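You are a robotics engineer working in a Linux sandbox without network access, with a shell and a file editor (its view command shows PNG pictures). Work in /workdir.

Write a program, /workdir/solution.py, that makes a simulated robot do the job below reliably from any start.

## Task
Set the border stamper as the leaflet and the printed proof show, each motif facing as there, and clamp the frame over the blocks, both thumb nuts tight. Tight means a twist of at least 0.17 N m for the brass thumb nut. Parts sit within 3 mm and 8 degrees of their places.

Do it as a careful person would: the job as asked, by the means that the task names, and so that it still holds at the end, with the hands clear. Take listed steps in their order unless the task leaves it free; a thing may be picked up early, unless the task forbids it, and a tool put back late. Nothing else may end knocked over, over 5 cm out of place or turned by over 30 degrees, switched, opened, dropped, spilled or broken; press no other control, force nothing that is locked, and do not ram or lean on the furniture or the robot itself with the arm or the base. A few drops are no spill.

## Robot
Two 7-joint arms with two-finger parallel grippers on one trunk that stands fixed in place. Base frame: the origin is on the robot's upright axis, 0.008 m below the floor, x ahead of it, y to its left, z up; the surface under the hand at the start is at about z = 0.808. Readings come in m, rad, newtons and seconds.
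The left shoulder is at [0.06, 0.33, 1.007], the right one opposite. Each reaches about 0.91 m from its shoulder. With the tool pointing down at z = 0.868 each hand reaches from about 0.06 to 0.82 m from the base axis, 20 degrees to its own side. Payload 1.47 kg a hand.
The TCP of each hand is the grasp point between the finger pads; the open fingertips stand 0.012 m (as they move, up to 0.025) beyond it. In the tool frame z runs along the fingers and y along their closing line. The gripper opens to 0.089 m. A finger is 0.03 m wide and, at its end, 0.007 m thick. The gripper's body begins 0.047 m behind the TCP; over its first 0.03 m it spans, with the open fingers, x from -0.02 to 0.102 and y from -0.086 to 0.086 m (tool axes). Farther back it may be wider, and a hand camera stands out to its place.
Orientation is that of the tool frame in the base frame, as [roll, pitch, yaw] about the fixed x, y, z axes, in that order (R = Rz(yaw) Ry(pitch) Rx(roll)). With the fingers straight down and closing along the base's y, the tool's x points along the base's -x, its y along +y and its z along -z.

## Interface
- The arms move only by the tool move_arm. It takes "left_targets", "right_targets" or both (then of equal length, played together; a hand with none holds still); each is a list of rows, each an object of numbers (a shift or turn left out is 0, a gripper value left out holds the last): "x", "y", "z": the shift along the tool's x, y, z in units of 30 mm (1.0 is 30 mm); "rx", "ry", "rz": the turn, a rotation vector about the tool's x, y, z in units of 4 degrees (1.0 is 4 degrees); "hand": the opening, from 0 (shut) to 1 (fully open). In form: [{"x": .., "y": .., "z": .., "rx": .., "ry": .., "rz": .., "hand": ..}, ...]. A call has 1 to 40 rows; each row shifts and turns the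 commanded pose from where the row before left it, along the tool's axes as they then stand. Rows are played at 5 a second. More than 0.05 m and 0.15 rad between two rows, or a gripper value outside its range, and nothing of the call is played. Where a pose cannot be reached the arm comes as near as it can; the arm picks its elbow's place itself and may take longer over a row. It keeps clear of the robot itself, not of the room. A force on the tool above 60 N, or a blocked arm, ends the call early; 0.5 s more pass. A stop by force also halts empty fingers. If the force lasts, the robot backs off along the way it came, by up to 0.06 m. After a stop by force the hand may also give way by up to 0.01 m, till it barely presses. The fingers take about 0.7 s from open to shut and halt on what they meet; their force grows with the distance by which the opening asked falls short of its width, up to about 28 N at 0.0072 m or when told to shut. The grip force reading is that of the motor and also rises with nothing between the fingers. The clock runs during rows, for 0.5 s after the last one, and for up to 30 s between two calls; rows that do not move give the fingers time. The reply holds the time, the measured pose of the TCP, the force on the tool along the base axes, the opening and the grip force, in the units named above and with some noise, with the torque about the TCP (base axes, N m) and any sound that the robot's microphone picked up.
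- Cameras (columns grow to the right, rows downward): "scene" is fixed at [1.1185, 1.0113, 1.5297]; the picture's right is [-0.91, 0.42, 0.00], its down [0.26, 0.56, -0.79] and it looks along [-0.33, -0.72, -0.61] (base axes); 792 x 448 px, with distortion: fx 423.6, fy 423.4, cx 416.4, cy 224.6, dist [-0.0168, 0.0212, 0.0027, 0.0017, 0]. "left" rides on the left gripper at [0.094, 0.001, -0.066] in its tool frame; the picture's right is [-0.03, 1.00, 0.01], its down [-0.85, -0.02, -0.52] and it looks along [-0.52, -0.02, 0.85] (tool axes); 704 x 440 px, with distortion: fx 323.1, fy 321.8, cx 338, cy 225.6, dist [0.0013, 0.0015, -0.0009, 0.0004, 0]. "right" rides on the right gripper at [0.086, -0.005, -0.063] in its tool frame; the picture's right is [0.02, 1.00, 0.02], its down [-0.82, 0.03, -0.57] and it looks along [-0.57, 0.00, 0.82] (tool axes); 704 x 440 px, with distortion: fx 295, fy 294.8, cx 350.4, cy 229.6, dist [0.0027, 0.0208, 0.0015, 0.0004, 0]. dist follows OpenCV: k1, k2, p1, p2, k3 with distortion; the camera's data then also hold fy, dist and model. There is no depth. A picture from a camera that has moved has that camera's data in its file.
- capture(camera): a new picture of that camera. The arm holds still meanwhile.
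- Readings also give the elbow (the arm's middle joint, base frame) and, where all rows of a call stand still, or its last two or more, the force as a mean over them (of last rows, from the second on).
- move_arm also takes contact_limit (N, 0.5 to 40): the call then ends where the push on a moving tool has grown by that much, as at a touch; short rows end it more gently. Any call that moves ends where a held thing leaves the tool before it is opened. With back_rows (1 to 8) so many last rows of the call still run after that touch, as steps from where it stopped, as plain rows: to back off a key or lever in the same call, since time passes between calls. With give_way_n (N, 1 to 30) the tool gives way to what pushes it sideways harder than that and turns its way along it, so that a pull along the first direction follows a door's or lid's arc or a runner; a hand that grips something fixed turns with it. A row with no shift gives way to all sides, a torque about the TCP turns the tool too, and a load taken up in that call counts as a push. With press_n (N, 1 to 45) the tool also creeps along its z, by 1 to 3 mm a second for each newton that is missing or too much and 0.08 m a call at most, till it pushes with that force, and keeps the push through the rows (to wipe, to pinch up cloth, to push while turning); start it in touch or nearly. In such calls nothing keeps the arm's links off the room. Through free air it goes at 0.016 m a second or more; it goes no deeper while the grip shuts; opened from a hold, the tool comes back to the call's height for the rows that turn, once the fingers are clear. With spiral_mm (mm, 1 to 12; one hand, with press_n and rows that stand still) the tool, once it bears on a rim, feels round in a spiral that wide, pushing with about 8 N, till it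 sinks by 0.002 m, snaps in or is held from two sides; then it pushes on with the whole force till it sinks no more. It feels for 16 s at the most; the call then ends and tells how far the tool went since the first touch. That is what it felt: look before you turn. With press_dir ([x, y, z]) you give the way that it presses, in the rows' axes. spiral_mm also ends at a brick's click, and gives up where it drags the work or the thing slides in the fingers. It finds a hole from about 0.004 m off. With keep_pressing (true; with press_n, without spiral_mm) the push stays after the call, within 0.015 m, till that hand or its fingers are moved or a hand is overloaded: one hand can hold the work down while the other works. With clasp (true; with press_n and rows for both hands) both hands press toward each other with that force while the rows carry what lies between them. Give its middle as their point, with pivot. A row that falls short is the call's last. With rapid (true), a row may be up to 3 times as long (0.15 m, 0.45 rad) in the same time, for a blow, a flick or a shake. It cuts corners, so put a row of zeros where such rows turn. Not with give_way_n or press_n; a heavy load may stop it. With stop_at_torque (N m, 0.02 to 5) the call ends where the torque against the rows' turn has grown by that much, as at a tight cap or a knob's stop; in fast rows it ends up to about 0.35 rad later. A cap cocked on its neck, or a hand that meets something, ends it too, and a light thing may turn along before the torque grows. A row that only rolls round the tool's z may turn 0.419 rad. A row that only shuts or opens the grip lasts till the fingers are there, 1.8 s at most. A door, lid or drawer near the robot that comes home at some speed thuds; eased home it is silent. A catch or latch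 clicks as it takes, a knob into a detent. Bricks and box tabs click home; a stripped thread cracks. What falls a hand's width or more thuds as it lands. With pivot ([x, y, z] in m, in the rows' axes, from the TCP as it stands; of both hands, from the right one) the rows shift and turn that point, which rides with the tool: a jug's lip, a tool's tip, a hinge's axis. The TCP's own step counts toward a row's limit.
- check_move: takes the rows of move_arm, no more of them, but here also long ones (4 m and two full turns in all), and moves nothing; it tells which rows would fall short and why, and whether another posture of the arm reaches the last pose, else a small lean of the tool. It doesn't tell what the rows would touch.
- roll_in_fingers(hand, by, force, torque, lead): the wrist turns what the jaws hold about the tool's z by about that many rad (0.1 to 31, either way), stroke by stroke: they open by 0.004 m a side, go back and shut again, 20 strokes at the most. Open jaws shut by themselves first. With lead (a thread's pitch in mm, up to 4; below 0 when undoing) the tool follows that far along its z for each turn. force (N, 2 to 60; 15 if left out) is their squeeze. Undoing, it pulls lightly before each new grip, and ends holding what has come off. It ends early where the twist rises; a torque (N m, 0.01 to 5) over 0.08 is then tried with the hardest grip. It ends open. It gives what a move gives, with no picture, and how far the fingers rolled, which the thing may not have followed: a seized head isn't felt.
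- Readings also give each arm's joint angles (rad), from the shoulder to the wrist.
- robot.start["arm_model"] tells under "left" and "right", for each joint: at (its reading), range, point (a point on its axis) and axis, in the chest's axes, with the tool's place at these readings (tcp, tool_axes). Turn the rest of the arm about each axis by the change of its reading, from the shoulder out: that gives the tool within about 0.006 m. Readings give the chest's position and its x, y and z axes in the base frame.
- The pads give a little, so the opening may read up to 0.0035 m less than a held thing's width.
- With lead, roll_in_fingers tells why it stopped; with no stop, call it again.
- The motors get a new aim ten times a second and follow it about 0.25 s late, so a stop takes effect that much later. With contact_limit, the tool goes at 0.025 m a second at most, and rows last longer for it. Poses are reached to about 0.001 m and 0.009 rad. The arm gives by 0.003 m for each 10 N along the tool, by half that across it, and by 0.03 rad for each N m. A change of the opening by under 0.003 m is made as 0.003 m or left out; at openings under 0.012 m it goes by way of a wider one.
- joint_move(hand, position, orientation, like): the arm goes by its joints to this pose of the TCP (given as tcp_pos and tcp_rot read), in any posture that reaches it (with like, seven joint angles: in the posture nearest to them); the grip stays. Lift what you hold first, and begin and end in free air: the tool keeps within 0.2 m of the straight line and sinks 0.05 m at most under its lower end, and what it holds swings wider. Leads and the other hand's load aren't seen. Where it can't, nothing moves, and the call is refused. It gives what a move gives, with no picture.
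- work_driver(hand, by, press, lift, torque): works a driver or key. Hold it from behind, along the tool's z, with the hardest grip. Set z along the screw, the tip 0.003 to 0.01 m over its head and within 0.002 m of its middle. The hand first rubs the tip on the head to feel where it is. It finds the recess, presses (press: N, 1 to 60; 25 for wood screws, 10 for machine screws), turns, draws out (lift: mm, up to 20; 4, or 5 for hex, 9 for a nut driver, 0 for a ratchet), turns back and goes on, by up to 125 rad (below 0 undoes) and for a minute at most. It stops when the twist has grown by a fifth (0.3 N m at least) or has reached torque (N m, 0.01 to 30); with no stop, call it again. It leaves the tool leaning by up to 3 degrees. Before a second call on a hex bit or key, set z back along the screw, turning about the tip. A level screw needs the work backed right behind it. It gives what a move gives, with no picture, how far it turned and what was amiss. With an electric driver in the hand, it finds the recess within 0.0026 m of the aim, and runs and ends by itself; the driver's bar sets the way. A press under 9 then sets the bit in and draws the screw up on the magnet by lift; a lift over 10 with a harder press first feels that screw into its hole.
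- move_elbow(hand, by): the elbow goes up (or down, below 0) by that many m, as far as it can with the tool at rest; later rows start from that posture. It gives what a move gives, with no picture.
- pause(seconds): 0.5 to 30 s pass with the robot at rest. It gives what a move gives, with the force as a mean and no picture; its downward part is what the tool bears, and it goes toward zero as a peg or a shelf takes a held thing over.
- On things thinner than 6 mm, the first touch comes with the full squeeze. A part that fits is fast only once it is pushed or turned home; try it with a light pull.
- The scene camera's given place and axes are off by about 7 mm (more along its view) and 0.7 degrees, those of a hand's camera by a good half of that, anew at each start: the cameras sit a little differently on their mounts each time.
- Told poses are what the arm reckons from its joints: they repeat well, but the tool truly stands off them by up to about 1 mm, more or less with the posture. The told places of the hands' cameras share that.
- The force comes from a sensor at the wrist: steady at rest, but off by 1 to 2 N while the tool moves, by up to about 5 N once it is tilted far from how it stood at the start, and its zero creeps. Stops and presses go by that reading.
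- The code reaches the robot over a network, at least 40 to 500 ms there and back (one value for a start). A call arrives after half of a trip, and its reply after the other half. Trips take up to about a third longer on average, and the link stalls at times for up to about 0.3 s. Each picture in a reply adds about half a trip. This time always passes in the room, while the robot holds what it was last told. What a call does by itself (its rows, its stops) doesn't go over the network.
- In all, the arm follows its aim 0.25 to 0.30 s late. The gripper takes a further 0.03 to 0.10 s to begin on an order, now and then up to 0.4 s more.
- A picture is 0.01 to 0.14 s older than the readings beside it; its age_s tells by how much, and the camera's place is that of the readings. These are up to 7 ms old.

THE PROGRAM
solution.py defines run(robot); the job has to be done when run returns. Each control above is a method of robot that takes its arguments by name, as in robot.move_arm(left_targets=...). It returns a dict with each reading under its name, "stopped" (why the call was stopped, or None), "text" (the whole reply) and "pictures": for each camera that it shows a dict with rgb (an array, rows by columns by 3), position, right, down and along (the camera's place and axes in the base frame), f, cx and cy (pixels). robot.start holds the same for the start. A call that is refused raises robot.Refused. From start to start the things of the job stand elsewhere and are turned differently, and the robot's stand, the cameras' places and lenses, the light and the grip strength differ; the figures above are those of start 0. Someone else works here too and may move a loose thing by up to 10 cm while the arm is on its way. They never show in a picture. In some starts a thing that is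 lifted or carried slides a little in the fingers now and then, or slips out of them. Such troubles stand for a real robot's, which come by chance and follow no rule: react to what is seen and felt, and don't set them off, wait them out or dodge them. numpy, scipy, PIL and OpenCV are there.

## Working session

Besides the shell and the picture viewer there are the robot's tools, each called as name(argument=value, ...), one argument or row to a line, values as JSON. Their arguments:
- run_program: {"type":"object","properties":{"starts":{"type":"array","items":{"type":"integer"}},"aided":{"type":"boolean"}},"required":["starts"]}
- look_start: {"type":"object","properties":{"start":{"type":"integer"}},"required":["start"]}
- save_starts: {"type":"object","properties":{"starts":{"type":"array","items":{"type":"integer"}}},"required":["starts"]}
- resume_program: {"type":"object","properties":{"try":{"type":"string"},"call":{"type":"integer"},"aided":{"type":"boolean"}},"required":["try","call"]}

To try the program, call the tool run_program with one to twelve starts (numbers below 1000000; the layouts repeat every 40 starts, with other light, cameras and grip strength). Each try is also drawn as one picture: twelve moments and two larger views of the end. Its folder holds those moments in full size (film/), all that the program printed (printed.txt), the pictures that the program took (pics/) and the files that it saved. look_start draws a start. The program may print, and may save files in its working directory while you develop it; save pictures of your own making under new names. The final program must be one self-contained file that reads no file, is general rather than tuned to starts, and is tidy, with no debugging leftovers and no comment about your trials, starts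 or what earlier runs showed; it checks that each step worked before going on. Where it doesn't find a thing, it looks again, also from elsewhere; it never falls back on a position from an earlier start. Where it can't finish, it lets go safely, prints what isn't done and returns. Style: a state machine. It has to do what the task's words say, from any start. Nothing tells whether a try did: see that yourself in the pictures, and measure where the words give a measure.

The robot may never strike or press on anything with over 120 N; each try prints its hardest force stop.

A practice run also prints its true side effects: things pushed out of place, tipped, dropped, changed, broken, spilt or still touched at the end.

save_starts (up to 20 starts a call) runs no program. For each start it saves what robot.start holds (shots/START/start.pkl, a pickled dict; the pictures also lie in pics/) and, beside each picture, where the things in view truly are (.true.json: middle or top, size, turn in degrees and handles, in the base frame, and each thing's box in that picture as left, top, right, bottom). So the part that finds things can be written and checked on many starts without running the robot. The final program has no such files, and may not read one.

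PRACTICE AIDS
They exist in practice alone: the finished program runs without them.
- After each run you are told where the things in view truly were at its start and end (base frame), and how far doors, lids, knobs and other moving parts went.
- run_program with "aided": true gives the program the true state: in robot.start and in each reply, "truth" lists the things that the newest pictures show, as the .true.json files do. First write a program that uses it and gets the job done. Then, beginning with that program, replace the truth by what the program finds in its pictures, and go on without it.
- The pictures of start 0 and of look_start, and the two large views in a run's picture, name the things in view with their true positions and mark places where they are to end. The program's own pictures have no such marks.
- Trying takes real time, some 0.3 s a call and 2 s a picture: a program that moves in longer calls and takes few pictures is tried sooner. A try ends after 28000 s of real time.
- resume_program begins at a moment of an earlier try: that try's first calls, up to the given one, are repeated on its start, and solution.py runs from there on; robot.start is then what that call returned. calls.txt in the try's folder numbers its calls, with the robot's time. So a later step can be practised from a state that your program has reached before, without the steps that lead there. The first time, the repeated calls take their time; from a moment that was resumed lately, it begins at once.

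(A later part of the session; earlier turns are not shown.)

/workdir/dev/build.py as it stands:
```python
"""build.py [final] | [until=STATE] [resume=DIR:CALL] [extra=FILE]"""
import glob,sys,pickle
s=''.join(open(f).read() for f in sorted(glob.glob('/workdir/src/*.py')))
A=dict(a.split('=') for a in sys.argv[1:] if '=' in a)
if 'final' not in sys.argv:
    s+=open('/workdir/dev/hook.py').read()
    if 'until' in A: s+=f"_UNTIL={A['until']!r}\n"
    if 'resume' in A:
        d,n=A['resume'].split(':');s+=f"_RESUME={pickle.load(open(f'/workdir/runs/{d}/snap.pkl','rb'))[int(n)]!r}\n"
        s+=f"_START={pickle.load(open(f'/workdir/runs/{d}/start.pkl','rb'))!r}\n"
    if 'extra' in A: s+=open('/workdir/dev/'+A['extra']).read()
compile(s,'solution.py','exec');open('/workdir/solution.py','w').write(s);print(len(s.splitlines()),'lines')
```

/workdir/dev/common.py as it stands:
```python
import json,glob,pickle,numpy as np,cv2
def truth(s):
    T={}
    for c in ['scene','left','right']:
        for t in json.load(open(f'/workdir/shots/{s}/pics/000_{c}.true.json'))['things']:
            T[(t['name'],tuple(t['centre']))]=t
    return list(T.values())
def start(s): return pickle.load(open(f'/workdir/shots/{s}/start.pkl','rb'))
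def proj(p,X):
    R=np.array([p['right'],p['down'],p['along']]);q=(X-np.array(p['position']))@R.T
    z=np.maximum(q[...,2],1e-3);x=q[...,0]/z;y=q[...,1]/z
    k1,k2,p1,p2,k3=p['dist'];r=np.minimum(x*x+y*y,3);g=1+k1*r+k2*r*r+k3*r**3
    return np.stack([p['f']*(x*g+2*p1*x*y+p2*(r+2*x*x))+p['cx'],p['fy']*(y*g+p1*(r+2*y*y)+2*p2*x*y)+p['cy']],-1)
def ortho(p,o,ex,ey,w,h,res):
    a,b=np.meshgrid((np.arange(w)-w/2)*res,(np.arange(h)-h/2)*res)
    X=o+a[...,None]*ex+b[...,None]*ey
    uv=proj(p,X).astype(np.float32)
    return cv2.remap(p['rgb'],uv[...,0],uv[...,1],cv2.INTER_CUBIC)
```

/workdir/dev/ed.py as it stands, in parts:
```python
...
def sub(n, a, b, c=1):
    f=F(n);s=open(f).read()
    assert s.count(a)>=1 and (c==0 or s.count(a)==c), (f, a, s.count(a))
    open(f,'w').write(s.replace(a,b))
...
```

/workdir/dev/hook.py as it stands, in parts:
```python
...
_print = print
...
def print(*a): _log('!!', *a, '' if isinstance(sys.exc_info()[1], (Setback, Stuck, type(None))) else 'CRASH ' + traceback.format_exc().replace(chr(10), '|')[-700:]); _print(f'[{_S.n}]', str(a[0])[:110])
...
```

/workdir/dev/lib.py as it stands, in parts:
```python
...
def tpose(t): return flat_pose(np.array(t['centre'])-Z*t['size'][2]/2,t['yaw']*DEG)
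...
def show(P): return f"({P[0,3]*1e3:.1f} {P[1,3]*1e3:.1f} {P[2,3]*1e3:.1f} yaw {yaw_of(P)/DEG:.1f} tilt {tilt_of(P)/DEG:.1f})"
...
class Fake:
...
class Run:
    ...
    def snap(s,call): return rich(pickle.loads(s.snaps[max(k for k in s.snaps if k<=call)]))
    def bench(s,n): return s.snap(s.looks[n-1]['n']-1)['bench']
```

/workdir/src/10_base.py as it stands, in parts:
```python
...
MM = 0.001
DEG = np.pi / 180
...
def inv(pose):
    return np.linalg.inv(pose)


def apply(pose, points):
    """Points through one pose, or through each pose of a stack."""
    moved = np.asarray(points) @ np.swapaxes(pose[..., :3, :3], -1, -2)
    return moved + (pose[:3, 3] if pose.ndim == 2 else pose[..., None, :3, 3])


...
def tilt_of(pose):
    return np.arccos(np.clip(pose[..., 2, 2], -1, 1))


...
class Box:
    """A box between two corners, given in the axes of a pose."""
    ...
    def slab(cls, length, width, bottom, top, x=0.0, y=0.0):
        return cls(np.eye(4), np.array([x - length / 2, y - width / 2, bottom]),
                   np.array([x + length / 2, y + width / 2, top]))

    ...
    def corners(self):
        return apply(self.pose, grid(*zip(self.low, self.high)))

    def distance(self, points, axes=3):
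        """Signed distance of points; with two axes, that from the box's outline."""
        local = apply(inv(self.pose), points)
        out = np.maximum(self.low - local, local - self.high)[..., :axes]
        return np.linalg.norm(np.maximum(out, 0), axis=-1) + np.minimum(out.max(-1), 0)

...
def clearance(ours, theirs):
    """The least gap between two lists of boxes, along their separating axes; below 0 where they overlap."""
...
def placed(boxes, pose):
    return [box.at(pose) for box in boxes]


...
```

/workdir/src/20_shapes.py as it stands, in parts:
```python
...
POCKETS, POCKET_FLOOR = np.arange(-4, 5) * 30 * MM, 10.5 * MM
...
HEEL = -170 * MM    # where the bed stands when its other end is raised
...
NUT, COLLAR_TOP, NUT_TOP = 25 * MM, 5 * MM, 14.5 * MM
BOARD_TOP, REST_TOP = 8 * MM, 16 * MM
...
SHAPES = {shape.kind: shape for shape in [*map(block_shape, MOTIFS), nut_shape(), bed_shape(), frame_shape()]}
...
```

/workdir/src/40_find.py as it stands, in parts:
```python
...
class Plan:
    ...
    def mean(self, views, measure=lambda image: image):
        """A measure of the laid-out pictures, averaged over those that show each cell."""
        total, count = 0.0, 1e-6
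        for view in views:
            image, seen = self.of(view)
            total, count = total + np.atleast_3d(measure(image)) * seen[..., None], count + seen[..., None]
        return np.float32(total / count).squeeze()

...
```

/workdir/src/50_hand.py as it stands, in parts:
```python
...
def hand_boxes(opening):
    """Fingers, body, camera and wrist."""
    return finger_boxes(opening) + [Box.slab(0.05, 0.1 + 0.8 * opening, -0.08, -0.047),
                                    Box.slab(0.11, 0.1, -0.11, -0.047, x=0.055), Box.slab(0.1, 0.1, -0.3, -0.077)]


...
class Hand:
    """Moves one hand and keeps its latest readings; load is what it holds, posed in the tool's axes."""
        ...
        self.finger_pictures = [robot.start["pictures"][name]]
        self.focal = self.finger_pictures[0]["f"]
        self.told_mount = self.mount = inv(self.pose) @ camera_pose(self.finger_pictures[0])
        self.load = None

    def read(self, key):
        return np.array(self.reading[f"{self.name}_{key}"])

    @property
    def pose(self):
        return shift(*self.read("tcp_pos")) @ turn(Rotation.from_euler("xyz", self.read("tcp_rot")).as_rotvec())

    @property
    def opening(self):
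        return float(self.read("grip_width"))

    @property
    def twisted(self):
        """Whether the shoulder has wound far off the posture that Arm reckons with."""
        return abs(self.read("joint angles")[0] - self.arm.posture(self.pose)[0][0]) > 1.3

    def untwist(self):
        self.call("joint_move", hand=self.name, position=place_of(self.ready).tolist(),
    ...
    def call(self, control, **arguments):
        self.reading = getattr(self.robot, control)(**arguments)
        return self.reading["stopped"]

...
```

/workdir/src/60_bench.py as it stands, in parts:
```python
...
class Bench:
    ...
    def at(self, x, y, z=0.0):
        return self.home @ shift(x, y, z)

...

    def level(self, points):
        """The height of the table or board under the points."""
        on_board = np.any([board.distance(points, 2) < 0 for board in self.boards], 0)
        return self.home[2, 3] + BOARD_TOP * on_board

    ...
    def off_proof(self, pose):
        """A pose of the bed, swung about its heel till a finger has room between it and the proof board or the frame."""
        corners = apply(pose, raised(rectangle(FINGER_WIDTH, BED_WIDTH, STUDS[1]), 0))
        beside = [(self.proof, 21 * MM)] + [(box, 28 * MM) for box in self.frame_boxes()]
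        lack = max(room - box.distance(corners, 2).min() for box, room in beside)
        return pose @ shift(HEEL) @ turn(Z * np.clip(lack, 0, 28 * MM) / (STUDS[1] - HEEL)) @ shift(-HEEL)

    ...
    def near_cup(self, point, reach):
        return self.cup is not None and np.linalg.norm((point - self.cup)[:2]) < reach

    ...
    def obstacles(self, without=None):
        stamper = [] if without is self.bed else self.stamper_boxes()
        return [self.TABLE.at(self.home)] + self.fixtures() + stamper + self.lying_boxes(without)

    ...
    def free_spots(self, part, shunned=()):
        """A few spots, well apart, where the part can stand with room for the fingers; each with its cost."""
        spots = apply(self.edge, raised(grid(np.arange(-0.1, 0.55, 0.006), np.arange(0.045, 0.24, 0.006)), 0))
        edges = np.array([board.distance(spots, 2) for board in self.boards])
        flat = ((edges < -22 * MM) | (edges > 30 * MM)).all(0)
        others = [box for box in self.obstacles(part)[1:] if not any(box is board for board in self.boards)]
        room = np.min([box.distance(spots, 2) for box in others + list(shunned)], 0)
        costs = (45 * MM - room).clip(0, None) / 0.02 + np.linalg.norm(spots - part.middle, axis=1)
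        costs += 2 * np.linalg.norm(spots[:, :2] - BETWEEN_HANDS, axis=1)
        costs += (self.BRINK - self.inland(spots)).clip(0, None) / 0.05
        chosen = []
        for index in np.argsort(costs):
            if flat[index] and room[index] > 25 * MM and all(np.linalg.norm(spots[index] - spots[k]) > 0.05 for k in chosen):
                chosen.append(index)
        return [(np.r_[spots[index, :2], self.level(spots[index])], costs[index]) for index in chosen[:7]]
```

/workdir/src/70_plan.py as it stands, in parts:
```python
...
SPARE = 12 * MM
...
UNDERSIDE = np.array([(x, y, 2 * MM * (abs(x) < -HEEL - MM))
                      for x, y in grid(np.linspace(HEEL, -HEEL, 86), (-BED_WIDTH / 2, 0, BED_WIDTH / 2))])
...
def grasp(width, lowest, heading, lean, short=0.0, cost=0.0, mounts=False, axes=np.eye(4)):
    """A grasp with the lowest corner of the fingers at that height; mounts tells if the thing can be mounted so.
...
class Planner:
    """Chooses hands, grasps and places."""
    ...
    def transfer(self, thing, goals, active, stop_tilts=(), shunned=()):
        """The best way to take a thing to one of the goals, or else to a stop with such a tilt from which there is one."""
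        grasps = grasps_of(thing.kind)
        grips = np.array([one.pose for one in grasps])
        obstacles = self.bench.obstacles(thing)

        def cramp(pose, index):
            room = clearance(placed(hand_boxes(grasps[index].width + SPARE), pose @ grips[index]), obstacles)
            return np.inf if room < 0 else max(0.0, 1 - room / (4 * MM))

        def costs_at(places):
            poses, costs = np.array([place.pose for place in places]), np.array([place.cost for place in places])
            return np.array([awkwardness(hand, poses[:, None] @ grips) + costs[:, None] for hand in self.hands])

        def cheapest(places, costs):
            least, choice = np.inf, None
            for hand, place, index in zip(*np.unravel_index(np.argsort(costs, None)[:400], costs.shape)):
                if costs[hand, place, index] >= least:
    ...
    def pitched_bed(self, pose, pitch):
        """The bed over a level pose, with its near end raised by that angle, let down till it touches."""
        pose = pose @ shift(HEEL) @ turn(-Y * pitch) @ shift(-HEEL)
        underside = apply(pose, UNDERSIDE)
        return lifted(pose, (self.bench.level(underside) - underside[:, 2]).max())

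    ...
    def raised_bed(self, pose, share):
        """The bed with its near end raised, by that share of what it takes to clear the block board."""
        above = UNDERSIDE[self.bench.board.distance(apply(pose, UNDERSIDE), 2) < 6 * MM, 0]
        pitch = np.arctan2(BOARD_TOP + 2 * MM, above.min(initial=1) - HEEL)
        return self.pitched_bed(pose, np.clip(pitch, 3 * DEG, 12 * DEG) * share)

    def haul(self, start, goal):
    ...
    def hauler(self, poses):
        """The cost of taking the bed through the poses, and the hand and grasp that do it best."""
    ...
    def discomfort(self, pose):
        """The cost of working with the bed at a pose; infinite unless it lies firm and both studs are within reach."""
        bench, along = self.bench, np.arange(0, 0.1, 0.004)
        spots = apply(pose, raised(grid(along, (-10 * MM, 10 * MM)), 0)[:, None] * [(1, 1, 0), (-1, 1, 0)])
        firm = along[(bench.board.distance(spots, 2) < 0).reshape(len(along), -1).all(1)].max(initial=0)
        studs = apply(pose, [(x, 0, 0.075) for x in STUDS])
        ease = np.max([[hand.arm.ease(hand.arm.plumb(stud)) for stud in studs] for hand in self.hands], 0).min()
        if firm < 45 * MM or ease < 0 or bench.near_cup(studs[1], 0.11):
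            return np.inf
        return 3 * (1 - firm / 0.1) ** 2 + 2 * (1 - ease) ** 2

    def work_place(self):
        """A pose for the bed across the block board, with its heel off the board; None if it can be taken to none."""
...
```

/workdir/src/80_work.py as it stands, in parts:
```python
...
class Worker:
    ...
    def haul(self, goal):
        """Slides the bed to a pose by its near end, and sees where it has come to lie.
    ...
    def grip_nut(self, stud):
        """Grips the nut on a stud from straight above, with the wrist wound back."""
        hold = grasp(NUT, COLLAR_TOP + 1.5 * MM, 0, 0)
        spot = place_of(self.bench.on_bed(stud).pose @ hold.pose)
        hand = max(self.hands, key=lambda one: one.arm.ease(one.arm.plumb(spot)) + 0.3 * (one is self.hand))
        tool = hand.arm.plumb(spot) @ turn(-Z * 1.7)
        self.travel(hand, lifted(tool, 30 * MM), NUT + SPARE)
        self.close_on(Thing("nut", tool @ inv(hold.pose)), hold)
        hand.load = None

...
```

```bash
cd /workdir; cat src/10_base.py; sed -n 1,40p src/20_shapes.py
```

```text
"""Sets the border stamper after its printed proof and clamps it with frame and thumb nuts.

Lengths are in metres and angles in radians; a pose is a 4 x 4 matrix in the base frame.
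The file runs from geometry over seeing, moving and planning to the state machine, Job.
"""
import collections
import contextlib
import enum
import functools
import itertools
from dataclasses import dataclass, replace

import cv2
import numpy as np
from scipy import ndimage
from scipy.spatial import cKDTree
from scipy.spatial.transform import Rotation

MM = 0.001
DEG = np.pi / 180
X, Y, Z = np.eye(3)


# ---------------------------------------------------------------- geometry

def unit(v):
    return v / np.maximum(np.linalg.norm(v, axis=-1, keepdims=True), 1e-12)


def dot(a, b):
    return (a * b).sum(-1)


def wrap(angle):
    return (angle + np.pi) % (2 * np.pi) - np.pi


def shift(x=0.0, y=0.0, z=0.0):
    pose = np.eye(4)
    pose[:3, 3] = x, y, z
    return pose


def turn(vector):
    pose = np.eye(4)
    pose[:3, :3] = cv2.Rodrigues(np.array(vector, float))[0]
    return pose


def flat_pose(position, yaw):
    return shift(*position) @ turn(Z * yaw)


def inv(pose):
    return np.linalg.inv(pose)


def apply(pose, points):
    """Points through one pose, or through each pose of a stack."""
    moved = np.asarray(points) @ np.swapaxes(pose[..., :3, :3], -1, -2)
    return moved + (pose[:3, 3] if pose.ndim == 2 else pose[..., None, :3, 3])


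def place_of(pose):
    return pose[..., :3, 3]


def yaw_of(pose):
    return np.arctan2(pose[..., 1, 0], pose[..., 0, 0])


def tilt_of(pose):
    return np.arccos(np.clip(pose[..., 2, 2], -1, 1))


def turn_of(pose):
    return Rotation.from_matrix(pose[:3, :3]).as_rotvec()


def gap(a, b):
    """Distance and angle between two poses."""
    step = inv(a) @ b
    return np.linalg.norm(place_of(step)), np.linalg.norm(turn_of(step))


def swing(a, b):
    """Rotation vector of the shortest turn from direction a to direction b."""
    axis = np.cross(a, b)
    if np.linalg.norm(axis) < 1e-9:
        return np.zeros(3) if a @ b > 0 else np.pi * unit(np.cross(a, np.roll(a, 1) + X))
    return unit(axis) * np.arctan2(np.linalg.norm(axis), a @ b)


def lifted(pose, by):
    return shift(z=by) @ pose


def at_height(pose, z):
    return shift(z=z - pose[2, 3]) @ pose


def levelled(pose):
    return flat_pose(place_of(pose), yaw_of(pose))


def grid(*axes):
    return np.stack(np.meshgrid(*axes, indexing="ij"), -1).reshape(-1, len(axes))


def blocked(points, rays, normals, offsets):
    """Which of the segments from the points along the rays pass through a convex solid."""
    rate = rays @ normals.T + 1e-12
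    reach = (offsets - 0.2 * MM - points @ normals.T) / rate
    return np.where(rate < 0, reach, 0).max(-1) < np.where(rate > 0, reach, 1).min(-1)


@dataclass
class Box:
    """A box between two corners, given in the axes of a pose."""
    pose: np.ndarray
    low: np.ndarray
    high: np.ndarray

    @classmethod
    def slab(cls, length, width, bottom, top, x=0.0, y=0.0):
        return cls(np.eye(4), np.array([x - length / 2, y - width / 2, bottom]),
                   np.array([x + length / 2, y + width / 2, top]))

    def at(self, pose):
        return Box(pose @ self.pose, self.low, self.high)

    def centre(self):
        return apply(self.pose, (self.low + self.high) / 2)

    def corners(self):
        return apply(self.pose, grid(*zip(self.low, self.high)))

    def distance(self, points, axes=3):
        """Signed distance of points; with two axes, that from the box's outline."""
        local = apply(inv(self.pose), points)
        out = np.maximum(self.low - local, local - self.high)[..., :axes]
        return np.linalg.norm(np.maximum(out, 0), axis=-1) + np.minimum(out.max(-1), 0)

    def hides(self, points, eye):
        points, eye = apply(inv(self.pose), points), apply(inv(self.pose), eye)
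        return blocked(points, eye - points, np.r_[np.eye(3), -np.eye(3)], np.r_[self.high, -self.low])


def clearance(ours, theirs):
    """The least gap between two lists of boxes, along their separating axes; below 0 where they overlap."""
    (centres, axes, halves), (others, other_axes, other_halves) = (
        map(np.array, zip(*[(box.centre, box.pose[:3, :3].T, (box.high - box.low) / 2) for box in boxes]))
        for boxes in (ours, theirs))
    a, b = np.broadcast_arrays(axes[:, None], other_axes[None])
    crossed = np.cross(a[:, :, :, None], b[:, :, None]).reshape(*a.shape[:2], 9, 3)
    ways = np.swapaxes(np.concatenate([a, b, unit(crossed)], 2), 2, 3)
    apart = abs((others[None] - centres[:, None])[:, :, None] @ ways)
    spans = halves[:, None, None] @ abs(a @ ways) + other_halves[None, :, None] @ abs(b @ ways)
    return (apart - spans).max(-1).min()


def placed(boxes, pose):
    return [box.at(pose) for box in boxes]


class Setback(Exception):
    """A step did not work out; the job looks at the table anew and goes on from there."""


class Shortfall(Setback):
    """An arm could not go all the way."""


class Stuck(Exception):
    """The job cannot be finished."""


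# ---------------------------------------------------------------- the things of the job

def circle(radius, x=0.0, y=0.0, count=24):
    angles = np.linspace(0, 2 * np.pi, count, endpoint=False)
    return np.c_[np.cos(angles), np.sin(angles)] * radius / np.cos(np.pi / count) + (x, y)


def rectangle(length, width, x=0.0, y=0.0):
    return np.array([(1, 1), (-1, 1), (-1, -1), (1, -1)]) * (length / 2, width / 2) + (x, y)


def raised(outline, z):
    return np.c_[outline, np.full(len(outline), z)]


class Shape:
    """The edges by which a thing is seen, and the solids that it is made of."""
    SIGHTS = unit(grid(*[np.arange(-6.0, 7)] * 3))

    def __init__(self, kind, spacing, middle=0.0):
        self.kind, self.spacing, self.middle = kind, spacing, Z * middle
        self.points, self.ways, self.bulges = np.zeros((3, 0, 3))
        self.solids, self.boxes = [], []

    def line(self, path, bulge=(0, 0, 0)):
        """An edge; with a bulge, a line that shows only as the side of a round body."""
        steps = np.diff(path, axis=0)
        ends = np.cumsum(np.linalg.norm(steps, axis=1))
        count = max(int(round(ends[-1] / self.spacing)), 1)
        along = (np.arange(count) + 0.5) * ends[-1] / count
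        leg = np.searchsorted(ends, along)
        ways = unit(steps)[leg]
        self.points = np.r_[self.points, np.asarray(path)[leg + 1] - ways * (ends[leg] - along)[:, None]]
        self.ways = np.r_[self.ways, ways]
        self.bulges = np.r_[self.bulges, np.tile(bulge, (count, 1))]
        return self

    def rim(self, outline, z):
        ring = raised(np.r_[outline, outline[:1]], z)
        for path in zip(ring, ring[1:]) if len(outline) == 4 else [ring]:
```

```bash
cd /workdir; ls runs/045_start27; grep -av "move_arm$\|pause$\|capture$\|move_elbow$\|roll_in_fingers$" runs/045_start27/calls.txt | head; for s in 27 2; do echo == $s; grep -a "press \| roll " runs/045_start$s/log.txt | cut -c1-130; grep -a "feel True" runs/045_start$s/log.txt | sed -E 's/ +/ /g' | cut -c1-90 | tr '\n' ';' | sed 's/ feel True//g'; echo; done
```

```text
calls.txt
film
film.png
joints.txt
log.txt
looks.pkl
pics
printed.txt
snap.pkl
solution.py
start.pkl
== 27
[128 p31 305s]   press  [0.8536, 1.1701]
[161 p35 388s]   press  [1.1727, 0.8539]
[252 p48 621s]   press  [1.1727, 0.8583]
[267 p50 647s]   press  it sank and bears again, or is held from two side [1.1727, 0.8587]
[285 p52 676s]   press  it sank and bears again, or is held from two side [1.1727, 0.8582]
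[300 p54 715s]   press  [1.1727, 0.8592]
[317 p56 744s]   press  it sank and bears again, or is held from two side [1.1727, 0.862]
[324 p57 772s]   press  [1.1728, 0.8619]
[391 p70 935s]   press  [1.1704, 0.8747]
[392 p70 996s]   roll None 14.992 z 0.8722 
[393 p70 1016s]   roll the force on the tool passed its limit at 60 N (the readings are from after the stop); the commanded pose i
[394 p70 1022s]   roll None 0.506 z 0.8718 
[395 p70 1089s]   roll the twist at the wrist rose to the torque asked for 13.456 z 0.872 071]|chest axes: [[1.0, 0.0, 0.0], [0.0,
[396 p70 1101s]   roll the twist at the wrist rose to the torque asked for 0.017 z 0.872 0071]|chest axes: [[1.0, 0.0, 0.0], [0.0,
[441 p78 1198s]   press  [1.1705, 0.876]
[442 p78 1258s]   roll None 14.992 z 0.8725 
[443 p78 1310s]   roll None 14.992 z 0.8707 
[444 p78 1344s]   roll the twist at the wrist rose to the torque asked for 4.189 z 0.8697 0071]|chest axes: [[1.0, 0.0, 0.0], [0.0
[445 p78 1357s]   roll the twist at the wrist rose to the torque asked for 0.017 z 0.8697 0071]|chest axes: [[1.0, 0.0, 0.0], [0.0
[103 p27 247s] [-0.7 -0.3 11.7] 0.03 [ 0.2 -0.4 0.1];[127 p31 288s] [0. 0.2 6. ] -0.07 [-0.3 -0.3 -0.6];[143 p33 335s] [ 0. -0.1 1.3] 0.39 [-0.3 -0.2 0.4];[160 p35 370s] [ 0. -0.6 6.9] 0.22 [-0.2 -0.4 0.1];[175 p37 414s] [ 0.1 -0.6 3.4] -0.05 [ 0.3 -0.5 0.3];[189 p38 436s] [ 0.7 0. 17.4] 0.17 [ 0.4 -0.2 -0.1];[202 p39 456s] [-0.3 -0.8 12.1] -0.07 [ 0.6 -0.3 0. ];[251 p48 604s] [-0.4 -0.2 6.1] -0.17 [ 0.5 -0.4 -0.1];[266 p50 644s] [-0.7 -0.1 6.3] 0.43 [ 0.8 -0.9 -0.1];[284 p52 671s] [0.1 0.1 6.9] 0.08 [ 0.3 -0.9 0.1];[299 p54 698s] [-0.2 0.1 7.1] 0.02 [-0.1 -0.5 -0.6];[316 p56 741s] [-0.2 1.1 11.2] -0.28 [-0.1 -0.8 -0.2];[323 p57 755s] [-0.3 -0.4 6.4] -0.09 [ 0.2 -0.5 -0.4];[358 p65 860s] [ 0. -0.4 2.9] 0.23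 [-0.7 -0.3 -0.3];[382 p70 917s] [ 0.2 -0.1 7.6] 0.11 [ 0.3 -0.4 -1.4];[383 p70 920s] [-0.5 -0.2 3.7] 0.18 [ 0.9 -0.6 -2.5];[384 p70 921s] [0. 0.1 3.7] 0.11 [ 0.5 -0.6 -0.7];[428 p78 1171s] [ 0. -0.1 9.6] -0.11 [ 0.6 -1. -0.2];[429 p78 1172s] [ 0.2 -0.1 9.6] -0.23 [ 0.9 -0.9 -0.2];[430 p78 1174s] [0.1 0.4 9.6] -0.33 [ 0.7 -0.9 0. ];[431 p78 1177s] [ 0.4 -0.1 8.3] 0.32 [ 1.7 -0.4 -1.7];[432 p78 1179s] [-0.9 -0.1 9.6] 0.15 [ 0.5 -0.6 -0.4];[433 p78 1183s] [ 0.1 -0.4 4.5] -0.33 [ 0.5 -1. -0.3];[434 p78 1184s] [0.1 0. 4.5] 0.00 [ 0.5 -1.1 0. ];
== 2
[247 p48 610s]   press  [0.8437, 1.171]
[306 p56 738s]   press  it sank and bears again, or is held from two side [1.1715, 0.8464]
[323 p58 774s]   press  it sank and bears again, or is held from two side [1.1715, 0.8478]
[483 p88 1184s]   press  [0.8622, 1.1722]
[484 p88 1243s]   roll None 14.992 z 0.8606 
[485 p88 1304s]   roll None 14.992 z 0.8583 
[486 p88 1329s]   roll the twist at the wrist rose to the torque asked for 3.979 z 0.8583 .271]|chest position: [-0.0, -0.0, 1.007
[487 p88 1341s]   roll the twist at the wrist rose to the torque asked for 0.017 z 0.8582 .271]|chest position: [-0.0, -0.0, 1.007
[596 p108 1585s]   press  [1.1724, 0.8601]
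[597 p108 1644s]   roll None 14.992 z 0.8577 
[598 p108 1706s]   roll None 14.992 z 0.8573 
[599 p108 1732s]   roll the twist at the wrist rose to the torque asked for 3.997 z 0.8568 1669]|chest position: [-0.0, -0.0, 1.00
[600 p108 1738s]   roll the force on the tool passed its limit at 60 N (the readings are from after the stop); the commanded pose 
[601 p108 1749s]   roll the twist at the wrist rose to the torque asked for 0.0 z 0.8603 1.0072]|chest axes: [[1.0, 0.0, 0.0], [0.
[602 p108 1761s]   roll the twist at the wrist rose to the torque asked for 0.017 z 0.8603 0072]|chest axes: [[1.0, 0.0, 0.0], [0.
[67 p17 176s] [ 0.5 0.2 14.5] -0.06 [-0.3 -0.7 0.5];[106 p27 255s] [-0.3 -0.1 2.5] -0.00 [ 0. -0.6 0. ];[120 p29 285s] [-0.2 0.6 2.3] 0.22 [-0.2 -0.6 0. ];[165 p37 386s] [-0. -0.7 11.9] -0.12 [-0.8 0.3 0.8];[178 p38 408s] [ 0.4 -0.6 12. ] 0.06 [-0.7 0.7 0.8];[190 p39 430s] [ 0.8 0.4 11.9] -0.08 [-0.1 0.2 0.8];[246 p48 593s] [ 0. -0.2 5.9] -0.13 [ 0.1 -1.6 0.5];[262 p50 641s] [-0.3 0.1 1.3] 0.24 [-0.9 -0.7 -0.1];[277 p52 676s] [ 0.7 -0.6 1.9] 0.05 [0. 1.1 1.6];[291 p54 705s] [-0.3 -0.4 2.2] 0.13 [0.1 1. 1.6];[305 p56 733s] [0.8 0. 7.5] -0.12 [-0.1 0.6 1.9];[322 p58 768s] [ 0.2 -0.5 5.9] -0.26 [-0.2 0.6 1.2];[337 p60 802s] [-0.1 0.2 2.2] -0.03 [-0.3 0.7 1.7];[373 p68 900s] [ 0. -0.5 3.2] 0.38 [-0.3 -1. 0.1];[459 p86 1130s] [ 0.2 -0.4 12.3] 0.18 [-0.2 0.7 1.8];[475 p88 1169s] [-0.2 -1.3 2. ] -0.24 [ 1. -1.8 0.1];[528 p98 1444s] [ 0.2 -1.3 6.2] 0.29 [ 1.3 -1.2 0.6];[551 p102 1491s] [0.5 0.5 6.7] 0.21 [-1.1 -0.4 -1.3];[572 p106 1533s] [ 0.3 -0.2 12.2] -0.13 [ 1.1 -0.8 0. ];[587 p108 1568s] [0.4 0.7 9.2] -0.17 [0.4 1. 2.3];[588 p108 1571s] [-0.1 -0.6 4.3] 0.18 [0.8 0.7 0.1];
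```

```bash
cd /workdir; grep -n "^[A-Z_, ]* = " src/20_shapes.py; grep -n -A12 "^def nut_shape\|^def bed_shape" src/20_shapes.py; awk '$1>=389 && $1<=397' runs/045_start27/joints.txt | cut -d' ' -f1,12-21;  awk '$1>=594 && $1<=603' runs/045_start2/joints.txt | cut -d' ' -f1,12-21; cat > dev/x2.py <<'E'
def _experiment(j):
    h = j.hands[1]
    for k in range(2):
        h.call("roll_in_fingers", hand=h.name, by=15., force=15, lead=1., torque=0.07)
        _print([l for l in h.reading['text'].split(chr(10)) if not l.startswith(('left', 'chest'))])
E
python dev/build.py resume=045_start27:386 extra=x2.py
```

```text
18:    SIGHTS = unit(grid(*[np.arange(-6.0, 7)] * 3))
81:BED_LENGTH, BED_WIDTH, BED_TOP = 350 * MM, 56 * MM, 15 * MM
82:POCKETS, POCKET_FLOOR = np.arange(-4, 5) * 30 * MM, 10.5 * MM
83:STUDS, STUD, STUD_TOP = (-158 * MM, 158 * MM), 6 * MM, 35 * MM
84:HEEL = -170 * MM    # where the bed stands when its other end is raised
85:FLANGE, FLANGE_TOP, BODY, BODY_TOP, BLOCK_TOP = 26 * MM, 5 * MM, 20 * MM, 20.5 * MM, 23 * MM
86:FRAME_LENGTH, FRAME_WIDTH, FRAME_TOP, WINDOW = 346 * MM, 42 * MM, 8 * MM, (265 * MM, 23 * MM)
87:NUT, COLLAR_TOP, NUT_TOP = 25 * MM, 5 * MM, 14.5 * MM
88:BOARD_TOP, REST_TOP = 8 * MM, 16 * MM
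89:PROOF_LENGTH, PROOF_WIDTH = 350 * MM, 105 * MM
90:CUP_TOP = 95 * MM
91:TABLE_HEIGHT = 0.8    # roughly; the bed tells the true one
134:MOTIFS = motif_outlines()
135:SHAPES = {shape.kind: shape for shape in [*map(block_shape, MOTIFS), nut_shape(), bed_shape(), frame_shape()]}
136:SYMMETRY = {"heart": 1, "leaf": 1, "diamond": 2, "flower": 4, "frame": 2, "nut": 12}
137:HUES = {"heart": (-60, 22), "diamond": (22, 75), "leaf": (75, 180), "flower": (180, 280)}
138:FAINT_FIT, LEAST_FIT, GOOD_FIT = 0.33, 0.46, 0.6
139:UPRIGHT = 7 * DEG
111:def nut_shape():
112-    shape = Shape("nut", 2 * MM, 9 * MM).prism(circle(7 * MM), 0, COLLAR_TOP).prism(circle(NUT / 2), COLLAR_TOP, NUT_TOP)
113-    return shape.rim(circle(3.5 * MM), NUT_TOP).rim(circle(3.5 * MM), 0)
114-
115-
116:def bed_shape():
117-    shape = Shape("bed", 6 * MM, BED_TOP).walls(rectangle(BED_LENGTH, BED_WIDTH), 2 * MM, BED_TOP)
118-    shape.solid(rectangle(BED_LENGTH, BED_WIDTH), 2 * MM, POCKET_FLOOR)
119-    for x in POCKETS:
120-        shape.rim(rectangle(28 * MM, 28 * MM, x), BED_TOP)
121-    for x in STUDS:
122-        shape.prism(circle(STUD / 2, x), BED_TOP, STUD_TOP - 2 * MM)
123-    return shape.surround((BED_LENGTH, BED_WIDTH), (268 * MM, 28 * MM), 2 * MM, BED_TOP)
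124-
125-
126-def frame_shape():
127-    shape = Shape("frame", 5 * MM, FRAME_TOP).walls(rectangle(FRAME_LENGTH, FRAME_WIDTH), 0, FRAME_TOP)
128-    shape.walls(rectangle(*WINDOW), 0, FRAME_TOP)
389 0.209 0.731 0.307 1.288 -0.225 1.159 -1.587 0.6542 -0.0679 0.8756
390 0.209 0.731 0.309 1.288 -0.225 1.159 -1.587 0.6542 -0.0677 0.8757
391 0.602 0.731 -0.278 1.285 0.202 1.157 1.545 0.6544 -0.0673 0.8747
392 0.45 0.712 -0.054 1.297 0.038 1.134 0.929 0.6546 -0.0683 0.8722
393 0.56 0.735 -0.213 1.274 0.148 1.161 1.808 0.6544 -0.0672 0.872
394 0.621 0.74 -0.302 1.283 0.213 1.157 2.274 0.6546 -0.0672 0.8718
395 0.387 0.71 0.045 1.3 -0.037 1.136 0.536 0.653 -0.0676 0.872
396 0.401 0.71 0.021 1.3 -0.017 1.136 0.66 0.653 -0.0677 0.872
397 0.401 0.71 0.021 1.3 -0.017 1.136 0.66 0.653 -0.0677 0.872
594 -0.037 0.855 0.389 1.141 -0.316 1.204 -1.548 0.7187 -0.201 0.8607
595 -0.037 0.855 0.389 1.141 -0.316 1.204 -1.548 0.7187 -0.2008 0.861
596 0.319 0.833 -0.208 1.141 0.166 1.183 1.574 0.7192 -0.1993 0.8601
597 0.257 0.841 -0.098 1.121 0.061 1.196 0.922 0.7196 -0.2008 0.8577
598 0.192 0.815 0.023 1.166 -0.047 1.164 0.276 0.7163 -0.1995 0.8573
599 0.22 0.824 -0.024 1.147 -0.012 1.192 0.508 0.7145 -0.2005 0.8568
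600 0.237 0.82 -0.052 1.15 0.014 1.189 0.661 0.7148 -0.1989 0.8596
601 0.236 0.817 -0.056 1.154 0.017 1.187 0.67 0.7151 -0.2014 0.8603
602 0.251 0.815 -0.084 1.157 0.042 1.183 0.819 0.7151 -0.2019 0.8603
603 0.251 0.815 -0.084 1.157 0.042 1.183 0.819 0.7151 -0.2019 0.8603
2307 lines
```

resume_program(
  try="045_start27",
  call=392,
  aided=true,
)

```text
start 27: the program ran to its end; ended at 1093 s after 3 calls; force stops 0; side effects: the hand isn't clear of bs block8; picture: runs/046_start27/film.png
truly, at the start (base frame, m): stamper bed middle [0.806, 0.063, 0.825], turned -139.0 degrees; green leaf block middle [0.535, -0.149, 0.828], turned -117.0 degrees; blue flower block middle [0.448, -0.05, 0.828], turned 92.0 degrees; green leaf block middle [0.446, -0.21, 0.828], turned -79.0 degrees; yellow diamond block middle [0.587, -0.118, 0.828], turned -48.0 degrees; red heart block middle [0.277, -0.212, 0.82], turned -129.0 degrees; yellow diamond block middle [0.361, -0.227, 0.82], turned 111.0 degrees; green leaf block middle [0.504, -0.238, 0.828], turned 153.0 degrees; blue flower block middle [0.379, -0.161, 0.828], turned 86.0 degrees; green leaf block middle [0.579, -0.226, 0.82], turned 45.0 degrees; clamp frame middle [0.715, 0.09, 0.828], turned -164.0 degrees; brass thumb nut middle [0.408, -0.333, 0.815], turned 34.0 degrees; brass thumb nut middle [0.4, -0.121, 0.824], turned -162.0 degrees; filling cup middle [0.434, -0.416, 0.855], turned 98.0 degrees; trigger middle [0.582, -0.496, 0.958], turned to -0.0 degrees (shut 0.0, open 17.0); block board middle [0.487, -0.127, 0.812], turned -131.0 degrees
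truly, at the end (base frame, m): stamper bed middle [0.519, -0.154, 0.832], turned -148.0 degrees; green leaf block middle [0.418, -0.218, 0.836], turned -148.0 degrees; blue flower block middle [0.595, -0.106, 0.836], turned 122.0 degrees; green leaf block middle [0.468, -0.186, 0.836], turned 32.0 degrees; yellow diamond block middle [0.545, -0.138, 0.836], turned -148.0 degrees; red heart block middle [0.519, -0.153, 0.836], turned -148.0 degrees; yellow diamond block middle [0.494, -0.17, 0.836], turned -148.0 degrees; green leaf block middle [0.57, -0.122, 0.836], turned -148.0 degrees; blue flower block middle [0.443, -0.202, 0.836], turned 32.0 degrees; green leaf block middle [0.621, -0.09, 0.836], turned 32.0 degrees; clamp frame middle [0.519, -0.154, 0.834], turned -148.0 degrees; brass thumb nut middle [0.653, -0.07, 0.846], turned -23.0 degrees; brass thumb nut middle [0.4, -0.12, 0.824], turned -162.0 degrees; block board middle [0.487, -0.127, 0.812], turned -131.0 degrees; proof board middle [0.681, 0.115, 0.816], turned -135.0 degrees; silicone iron rest middle [0.727, -0.329, 0.811], turned -45.0 degrees
truly, parts that move: trigger turns from 0 (shut) to 17 (open) degrees: -0 at the start, -0 to -0 on the way, -0 at the end; spray button slides from 0 (shut) to 5 (open) mm: -0 at the start, -0 to -0 on the way, -0 at the end; steam dial turns from 0 (shut) to 120 (open) degrees: 0 at the start, 0 to 0 on the way, 0 at the end
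['time: 1065.7', 'right_tcp_pos: [0.655, -0.0691, 0.8739]', 'right_tcp_rot: [3.133, 0.004, 0.159]', 'right_contact_force: [0.4, -0.8, -1.0]', 'right_mean force: [0.46, -0.77, -0.9]', 'right_wrist_torque: [0.1, 0.09, -0.05]', 'right_grip_width: 0.0595', 'right_gripper_force: 0.2', 'right_joint angles: [0.358, 0.716, 0.087, 1.288, -0.072, 1.147, 0.293]', 'right_elbow: [0.2763, -0.245, 1.1941]', 'fingers rolled: 14.992', 'strokes: 7']
['time: 1092.7', 'right_tcp_pos: [0.652, -0.0684, 0.8725]', 'right_tcp_rot: [3.126, -0.005, -0.661]', 'right_contact_force: [0.8, -1.2, -0.7]', 'right_mean force: [0.78, -1.26, -0.77]', 'right_wrist_torque: [0.16, 0.15, -0.05]', 'right_grip_width: 0.0385', 'right_gripper_force: 0.0', 'right_joint angles: [0.459, 0.712, -0.058, 1.297, 0.028, 1.147, 1.065]', 'right_elbow: [0.268, -0.2301, 1.1951]', 'fingers rolled: 4.852', 'strokes: 4', 'stopped: the twist at the wrist rose to the torque asked for']
```

```bash
cd /workdir; dev/lg 045_start21 100 112 170; dev/lg 045_start21 113 140 260 | grep -a "parts\|confirm" | head -3; echo; dev/lg 045_start2 122 133 170;  dev/lg 045_start2 134 162 300 | grep -a "parts\|confirm" | head -3; echo; dev/lg 043_start13 90 100 170; dev/lg 043_start13 101 130 300 | grep -a "parts\|confirm" | head -3; grep -ah "  held" runs/04[35]*/log.txt | awk '{k=$5; if (k!="nut"&&k!="bed"&&k!="frame") k="block"; n[k]++; if(!(k in a)||$6<a[k])a[k]=$6; if($6>b[k])b[k]=$6; if(!(k in c)||$7<c[k])c[k]=$7} END{for(k in n) print k,n[k],a[k],b[k],c[k]}'; grep -ac "held bed 6\|held bed 5\.\|held bed 7" runs/04[35]*/log.txt | grep -v ":0"
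```

```text
[100 p23] feel False [-0.1 0.4 0.1] 0.01 [ 0.2 0. -0.5]
[101 p23] feel True [ 0.5 -0.4 2.8] 0.01 [0.1 0.2 0.1]
[101 p23] FIT True left leaf tool off [ 0.6 -0.1 0.2] lean 1 head 90
[103 p23] CLEAR_LANE cpu 110
[106 p24] confirm left flower (227.5 -41.1 0.0 y-90.4 t0.0) 0.78 err[ 0. 0.6 -0.5] y0.2 t0
[108 p24] feel False [-0. -0.4 -0. ] 0.16 [ 0.3 0.2 -0.4]
[110 p24] !! CLEAR_LANE: the fingers did not get hold of the flower 
[110 p24] RECOVER cpu 112
[131 p30] parts nut(280.7 -102.5 8.0 y-68.1 t0.0)0.89 nut(264.9 10.8 8.0 y13.8 t0.0)0.86 flower(208.0 33.7 0.0 y175.9 t0.0)0.74 flower(287.9 68.6 0.0 y-171.2 t0.0)0.70 leaf(375.9 -159.0 0.0 y88.8 t0.0)0.74 diamond(307.1 -160.6 0.0 y-38.1 t0.0)0.79 leaf(555.3 -
[134 p31] confirm left flower (207.7 34.4 0.0 y176.3 t0.0) 0.79 err[ 0.8 1. -0.5] y0.9 t0

[122 p29] CLEAR_LANE cpu 109
[125 p30] confirm left leaf (360.6 -55.1 8.0 y123.8 t0.0) 0.74 err[-0.7 -0.3 -1.1] y-0.3 t0
[129 p30] feel False [0.6 0. 1.4] -0.19 [ 1.9 -1.5 0.6]
[131 p30] !! CLEAR_LANE: the fingers did not get hold of the leaf 
[131 p30] RECOVER cpu 111
[152 p36] parts nut(239.2 -110.7 8.0 y60.8 t0.0)0.88 leaf(488.4 -73.1 0.0 y176.7 t0.0)0.77 leaf(474.9 13.4 0.0 y-100.4 t0.0)0.77 diamond(315.6 18.2 8.0 y156.7 t0.0)0.80 leaf(359.1 25.6 8.0 y126.1 t0.0)0.74 flower(431.1 -92.8 8.0 y176.8 t0.0)0.71 heart(364.2 -113.4 8.0 y157.7 t0.0)0.75 nut(396.8 80.0
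[157 p37] confirm right leaf (475.6 14.4 0.0 y-101.1 t0.0) 0.82 err[-0.5 0.6 -0.1] y-0.3 t0

[91 p21] elbow left [-0.0671, 0.28, 1.2711] None
[94 p22] confirm right nut (510.5 -20.9 0.0 y-62.1 t0.0) 0.85 err[-0.3 -0.2 -0.1] y4.5 t0
[96 p22] feel False [-0.6 -0.1 -0.9] -0.04 [-0.2 0.2 -0.4]
[98 p22] !! CLEAR_LANE: the fingers did not get hold of the nut 
[98 p22] RECOVER cpu 101
[120 p28] parts nut(504.4 -114.7 0.0 y124.3 t0.0)0.86 diamond(434.1 -109.0 6.7 y27.0 t23.2)0.72 nut(228.1 -208.0 0.0 y113.9 t0.0)0.80 leaf(329.1 16.9 0.0 y47.7 t0.0)0.79 flower(508.1 -186.9 0.0 y-142.6 t0.0)0.72 flower(237.7 -93.7 8.0 y145.7 t0.0)0.69 diamond(316.8 -211.4 0.0 y-79.9 t0.0)0.73 leaf(2
[123 p29] confirm right leaf (329.9 17.1 0.0 y47.6 t0.0) 0.79 err[-0.4 0.2 0.2] y-0.7 t0
bed 37 5.5 56.5 27.2
nut 80 25.1 26.1 15.8
block 174 19.9 26.0 17.4
frame 31 41.9 42.2 27.4
runs/043_start10/log.txt:1
runs/043_start16/log.txt:1
runs/045_start2/log.txt:1
runs/045_start5/log.txt:1
```

```bash
cd /workdir; cat dev/ed.py; cat > dev/t.py <<'E'
from ed import *
sub(60,'''    def level(self, points):''','''    @property
    def clapper(self):
        """A box round all the places, behind the block board, where the clapper may lie."""
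        back = apply(inv(self.home), self.board.corners())[:, 1].max()
        return Box.slab(0.18, 0.3, 0, 0.047, x=0.46, y=back + 0.165).at(self.home)

    def level(self, points):''')
sub(60,'''        room = np.min([box.distance(spots, 2) for box in others + list(shunned)], 0)''','''        room = np.min([box.distance(spots, 2) for box in [*others, *shunned, self.LOW_CLUTTER.at(self.home)]], 0)''')
sub(70,'''        obstacles = self.bench.obstacles(thing)

        def cramp(pose, index):
            room = clearance(placed(hand_boxes(grasps[index].width + SPARE), pose @ grips[index]), obstacles)
            return np.inf if room < 0 else max(0.0, 1 - room / (4 * MM))
''','''        obstacles, clapper = self.bench.obstacles(thing), self.bench.clapper

        def cramp(pose, index):
            boxes = placed(hand_boxes(grasps[index].width + SPARE), pose @ grips[index])
            room = clearance(boxes, obstacles)
            return np.inf if room < 0 else max(0.0, 1 - room / (4 * MM)) + max(0.0, -clearance(boxes, [clapper]) / 0.015)
''')
sub(70,'''        """The bed with its near end raised, by that share of what it takes to clear the block board."""
        above = UNDERSIDE[self.bench.board.distance(apply(pose, UNDERSIDE), 2) < 6 * MM, 0]
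        pitch = np.arctan2(BOARD_TOP + 2 * MM, above.min(initial=1) - HEEL)
        return self.pitched_bed(pose, np.clip(pitch, 3 * DEG, 12 * DEG) * share)
''','''        """The bed with its near end raised, by that share of what it takes to clear block board and clapper."""
        pitch = 3 * DEG
        for box, room in ((self.bench.board, 6 * MM), (self.bench.clapper, 14 * MM * (UNDERSIDE[:, 0] > POCKETS[-1]))):
            above = UNDERSIDE[box.distance(apply(pose, UNDERSIDE), 2) < room, 0]
            pitch = max(pitch, np.arctan2(box.high[2] + 2 * MM, above.min(initial=1) - HEEL))
        return self.pitched_bed(pose, min(pitch, 13 * DEG) * share)
''')
sub(70,'''        if firm < 45 * MM or ease < 0 or bench.near_cup(studs[1], 0.11):''','''        if firm < 45 * MM or ease < 0 or bench.near_cup(studs[1], 0.11) or bench.clapper.distance(studs[1], 2) < 0.05:''')
sub(80,'''        """Grips the nut on a stud from straight above, with the wrist wound back."""
        hold = grasp(NUT, COLLAR_TOP + 1.5 * MM, 0, 0)
''','''        """Grips the nut on a stud from above, with the wrist wound back, so high that the fingers will clear the blocks."""
        hold = grasp(NUT, COLLAR_TOP + 4 * MM, 0, 0)
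''')
E
cd dev; python t.py; cat > t.py <<'E'
from lib import *
seen=set()
for d in sorted(glob.glob('/workdir/runs/0[34]*/looks.pkl'))[::-1]:
    name=d.split('/')[-2]; s=int(name.split('start')[1])%40
    if s in seen: continue
    r=Run(name)
    ks=[k for k in r.snaps if r.snap(k)['state']=='RETURN_BED']; kp=[k for k in r.snaps if r.snap(k)['state']=='CLEAR_LANE']
    if not ks or not kp: continue
    seen.add(s)
    cl=[t for l in r.looks[:30] for t in l['truth'] if t['name']=='wooden clapper'][0]
    C=Box.slab(*cl['size'][:2],0,cl['size'][2]).at(tpose(cl))
    st=start(s); hands=[Hand(Fake(st),h) for h in('left','right')]
    o=f'{s:2d}'
    sn=r.snap(min(kp)); b=sn['bench']; p=Planner(b,hands); wp=p.work_place(); old=r.snap(min(ks))['job']['work_place']
    o+=f' wp {show(inv(b.home)@wp)[:-10]} old {show(inv(b.home)@old)[:-10]}'
    b2=r.snap(min(ks))['bench']; p2=Planner(b2,hands)
    for pl,poses in ((p,p.haul(b.bed.pose,wp)),(p2,p2.haul(b2.bed.pose,b2.off_proof(b2.home)))):
        cost,h,one=pl.hauler(poses)
        boxes=placed(hand_boxes(one.width),one.pose)+SHAPES['bed'].boxes[:1]
        o+=f' | cost {cost:.2f} room {min(clearance(placed(boxes,q),[C]) for q in poses)*1e3:.0f} pitch max {tilt_of(poses).max()/DEG:.0f} mean {tilt_of(poses).mean()/DEG:.1f}'
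    print(o,flush=True)
E
timeout 560 python t.py
```

```text
import glob
def F(n): return glob.glob(f'/workdir/src/{n}*')[0] if str(n).isdigit() else n
def sub(n, a, b, c=1):
    f=F(n);s=open(f).read()
    assert s.count(a)>=1 and (c==0 or s.count(a)==c), (f, a, s.count(a))
    open(f,'w').write(s.replace(a,b))
def span(n, a, b, new):
    """replace from start of a up to start of b (b None: end)"""
    f=F(n);s=open(f).read();assert s.count(a)==1,(a,s.count(a))
    i=s.index(a);j=len(s) if b is None else s.index(b,i+1)
    open(f,'w').write(s[:i]+new+s[j:])
 5 wp (312.2 -36.0 0.0 yaw -15.0 old (312.2 -36.0 0.0 yaw -15.0 | cost 1.83 room 36 pitch max 13 mean 5.6 | cost 4.64 room 52 pitch max 11 mean 4.8
27 wp (363.9 -26.6 0.0 yaw -9.0 old (363.9 -26.6 0.0 yaw -9.0 | cost 0.23 room 38 pitch max 13 mean 5.0 | cost 0.34 room 34 pitch max 13 mean 5.1
26 wp (302.3 -35.3 0.0 yaw -12.0 old (302.3 -35.3 0.0 yaw -12.0 | cost 0.20 room 19 pitch max 12 mean 5.3 | cost 0.20 room 14 pitch max 12 mean 5.4
23 wp (353.8 8.9 0.0 yaw 3.0 old (353.8 8.9 0.0 yaw 3.0 | cost 0.23 room 23 pitch max 11 mean 4.0 | cost 0.29 room 24 pitch max 11 mean 3.9
22 wp (341.1 -17.8 0.0 yaw -6.0 old (341.1 -17.8 0.0 yaw -6.0 | cost 0.15 room 32 pitch max 9 mean 3.9 | cost 0.25 room 32 pitch max 8 mean 3.9
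21 wp (350.3 -35.3 0.0 yaw -12.0 old (350.3 -35.3 0.0 yaw -12.0 | cost 0.21 room 29 pitch max 11 mean 4.6 | cost 0.25 room 30 pitch max 12 mean 5.1
 2 wp (293.8 8.9 0.0 yaw 3.0 old (293.8 8.9 0.0 yaw 3.0 | cost 2.13 room 60 pitch max 6 mean 3.2 | cost 1.70 room 69 pitch max 6 mean 3.1
11 wp (300.2 -44.0 0.0 yaw -15.0 old (302.3 -35.3 0.0 yaw -12.0 | cost 0.17 room 22 pitch max 10 mean 5.2 | cost 0.21 room 16 pitch max 12 mean 6.0
 6 wp (315.3 -69.1 0.0 yaw -24.0 old (315.3 -69.1 0.0 yaw -24.0 | cost 0.23 room 29 pitch max 13 mean 6.0 | cost 0.23 room 29 pitch max 13 mean 6.0
20 wp (353.8 -16.9 0.0 yaw -3.0 old (353.8 -16.9 0.0 yaw -3.0 | cost 0.49 room 46 pitch max 13 mean 4.3 | cost 0.52 room 37 pitch max 13 mean 4.8
19 wp (333.7 -52.5 0.0 yaw -18.0 old (333.7 -52.5 0.0 yaw -18.0 | cost 0.23 room 30 pitch max 10 mean 5.8 | cost 0.23 room 29 pitch max 13 mean 6.8
17 wp (326.6 -92.6 0.0 yaw -33.0 old (326.6 -92.6 0.0 yaw -33.0 | cost 0.26 room 34 pitch max 11 mean 5.7 | cost 0.26 room 42 pitch max 13 mean 6.3
16 wp (341.8 -8.9 0.0 yaw -3.0 old (341.8 -8.9 0.0 yaw -3.0 | cost 0.23 room 40 pitch max 10 mean 5.0 | cost 0.23 room 36 pitch max 10 mean 4.5
14 wp (327.3 -77.1 0.0 yaw -24.0 old (327.3 -77.1 0.0 yaw -24.0 | cost 0.23 room 19 pitch max 13 mean 6.7 | cost 0.24 room 16 pitch max 13 mean 7.3
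13 wp (338.3 -51.3 0.0 yaw -12.0 old (338.3 -51.3 0.0 yaw -12.0 | cost 0.23 room 18 pitch max 13 mean 6.1 | cost 0.41 room 14 pitch max 13 mean 6.5
10 wp (354.0 8.0 0.0 yaw 0.0 old (353.1 25.8 0.0 yaw 6.0 | cost 0.54 room 34 pitch max 13 mean 4.3 | cost 0.67 room 22 pitch max 13 mean 4.8
 9 wp (317.1 -17.8 0.0 yaw -6.0 old (317.1 -17.8 0.0 yaw -6.0 | cost 0.18 room 39 pitch max 10 mean 5.1 | cost 0.22 room 38 pitch max 13 mean 5.6
24 wp (333.5 -99.9 0.0 yaw -36.0 old (333.5 -99.9 0.0 yaw -36.0 | cost 0.30 room 28 pitch max 13 mean 7.8 | cost 0.31 room 33 pitch max 13 mean 8.1
18 wp (318.7 -60.9 0.0 yaw -21.0 old (318.7 -60.9 0.0 yaw -21.0 | cost 0.23 room 23 pitch max 13 mean 6.6 | cost 0.23 room 23 pitch max 13 mean 7.1
15 wp (321.5 -99.9 0.0 yaw -36.0 old (321.5 -99.9 0.0 yaw -36.0 | cost 0.27 room 20 pitch max 13 mean 7.4 | cost 0.27 room 20 pitch max 13 mean 7.5
12 wp (300.2 -44.0 0.0 yaw -15.0 old (300.2 -44.0 0.0 yaw -15.0 | cost 0.18 room 31 pitch max 10 mean 4.7 | cost 0.42 room 31 pitch max 13 mean 5.5
 8 wp (307.2 -85.0 0.0 yaw -30.0 old (306.7 -60.9 0.0 yaw -21.0 | cost 0.23 room 20 pitch max 13 mean 6.9 | cost 0.22 room 25 pitch max 13 mean 6.1
 7 wp (309.7 -60.5 0.0 yaw -18.0 old (309.7 -60.5 0.0 yaw -18.0 | cost 0.26 room 54 pitch max 11 mean 5.0 | cost 0.26 room 48 pitch max 13 mean 5.7
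 4 wp (342.7 -60.9 0.0 yaw -21.0 old (342.7 -60.9 0.0 yaw -21.0 | cost 0.17 room 51 pitch max 9 mean 4.7 | cost 0.50 room 26 pitch max 11 mean 5.4
25 wp (314.3 -35.3 0.0 yaw -12.0 old (314.3 -35.3 0.0 yaw -12.0 | cost 0.15 room 32 pitch max 8 mean 4.1 | cost 0.15 room 16 pitch max 9 mean 4.4
 1 wp (329.8 -8.9 0.0 yaw -3.0 old (329.8 -8.9 0.0 yaw -3.0 | cost 0.15 room 41 pitch max 8 mean 3.5 | cost 0.18 room 37 pitch max 10 mean 4.1
```

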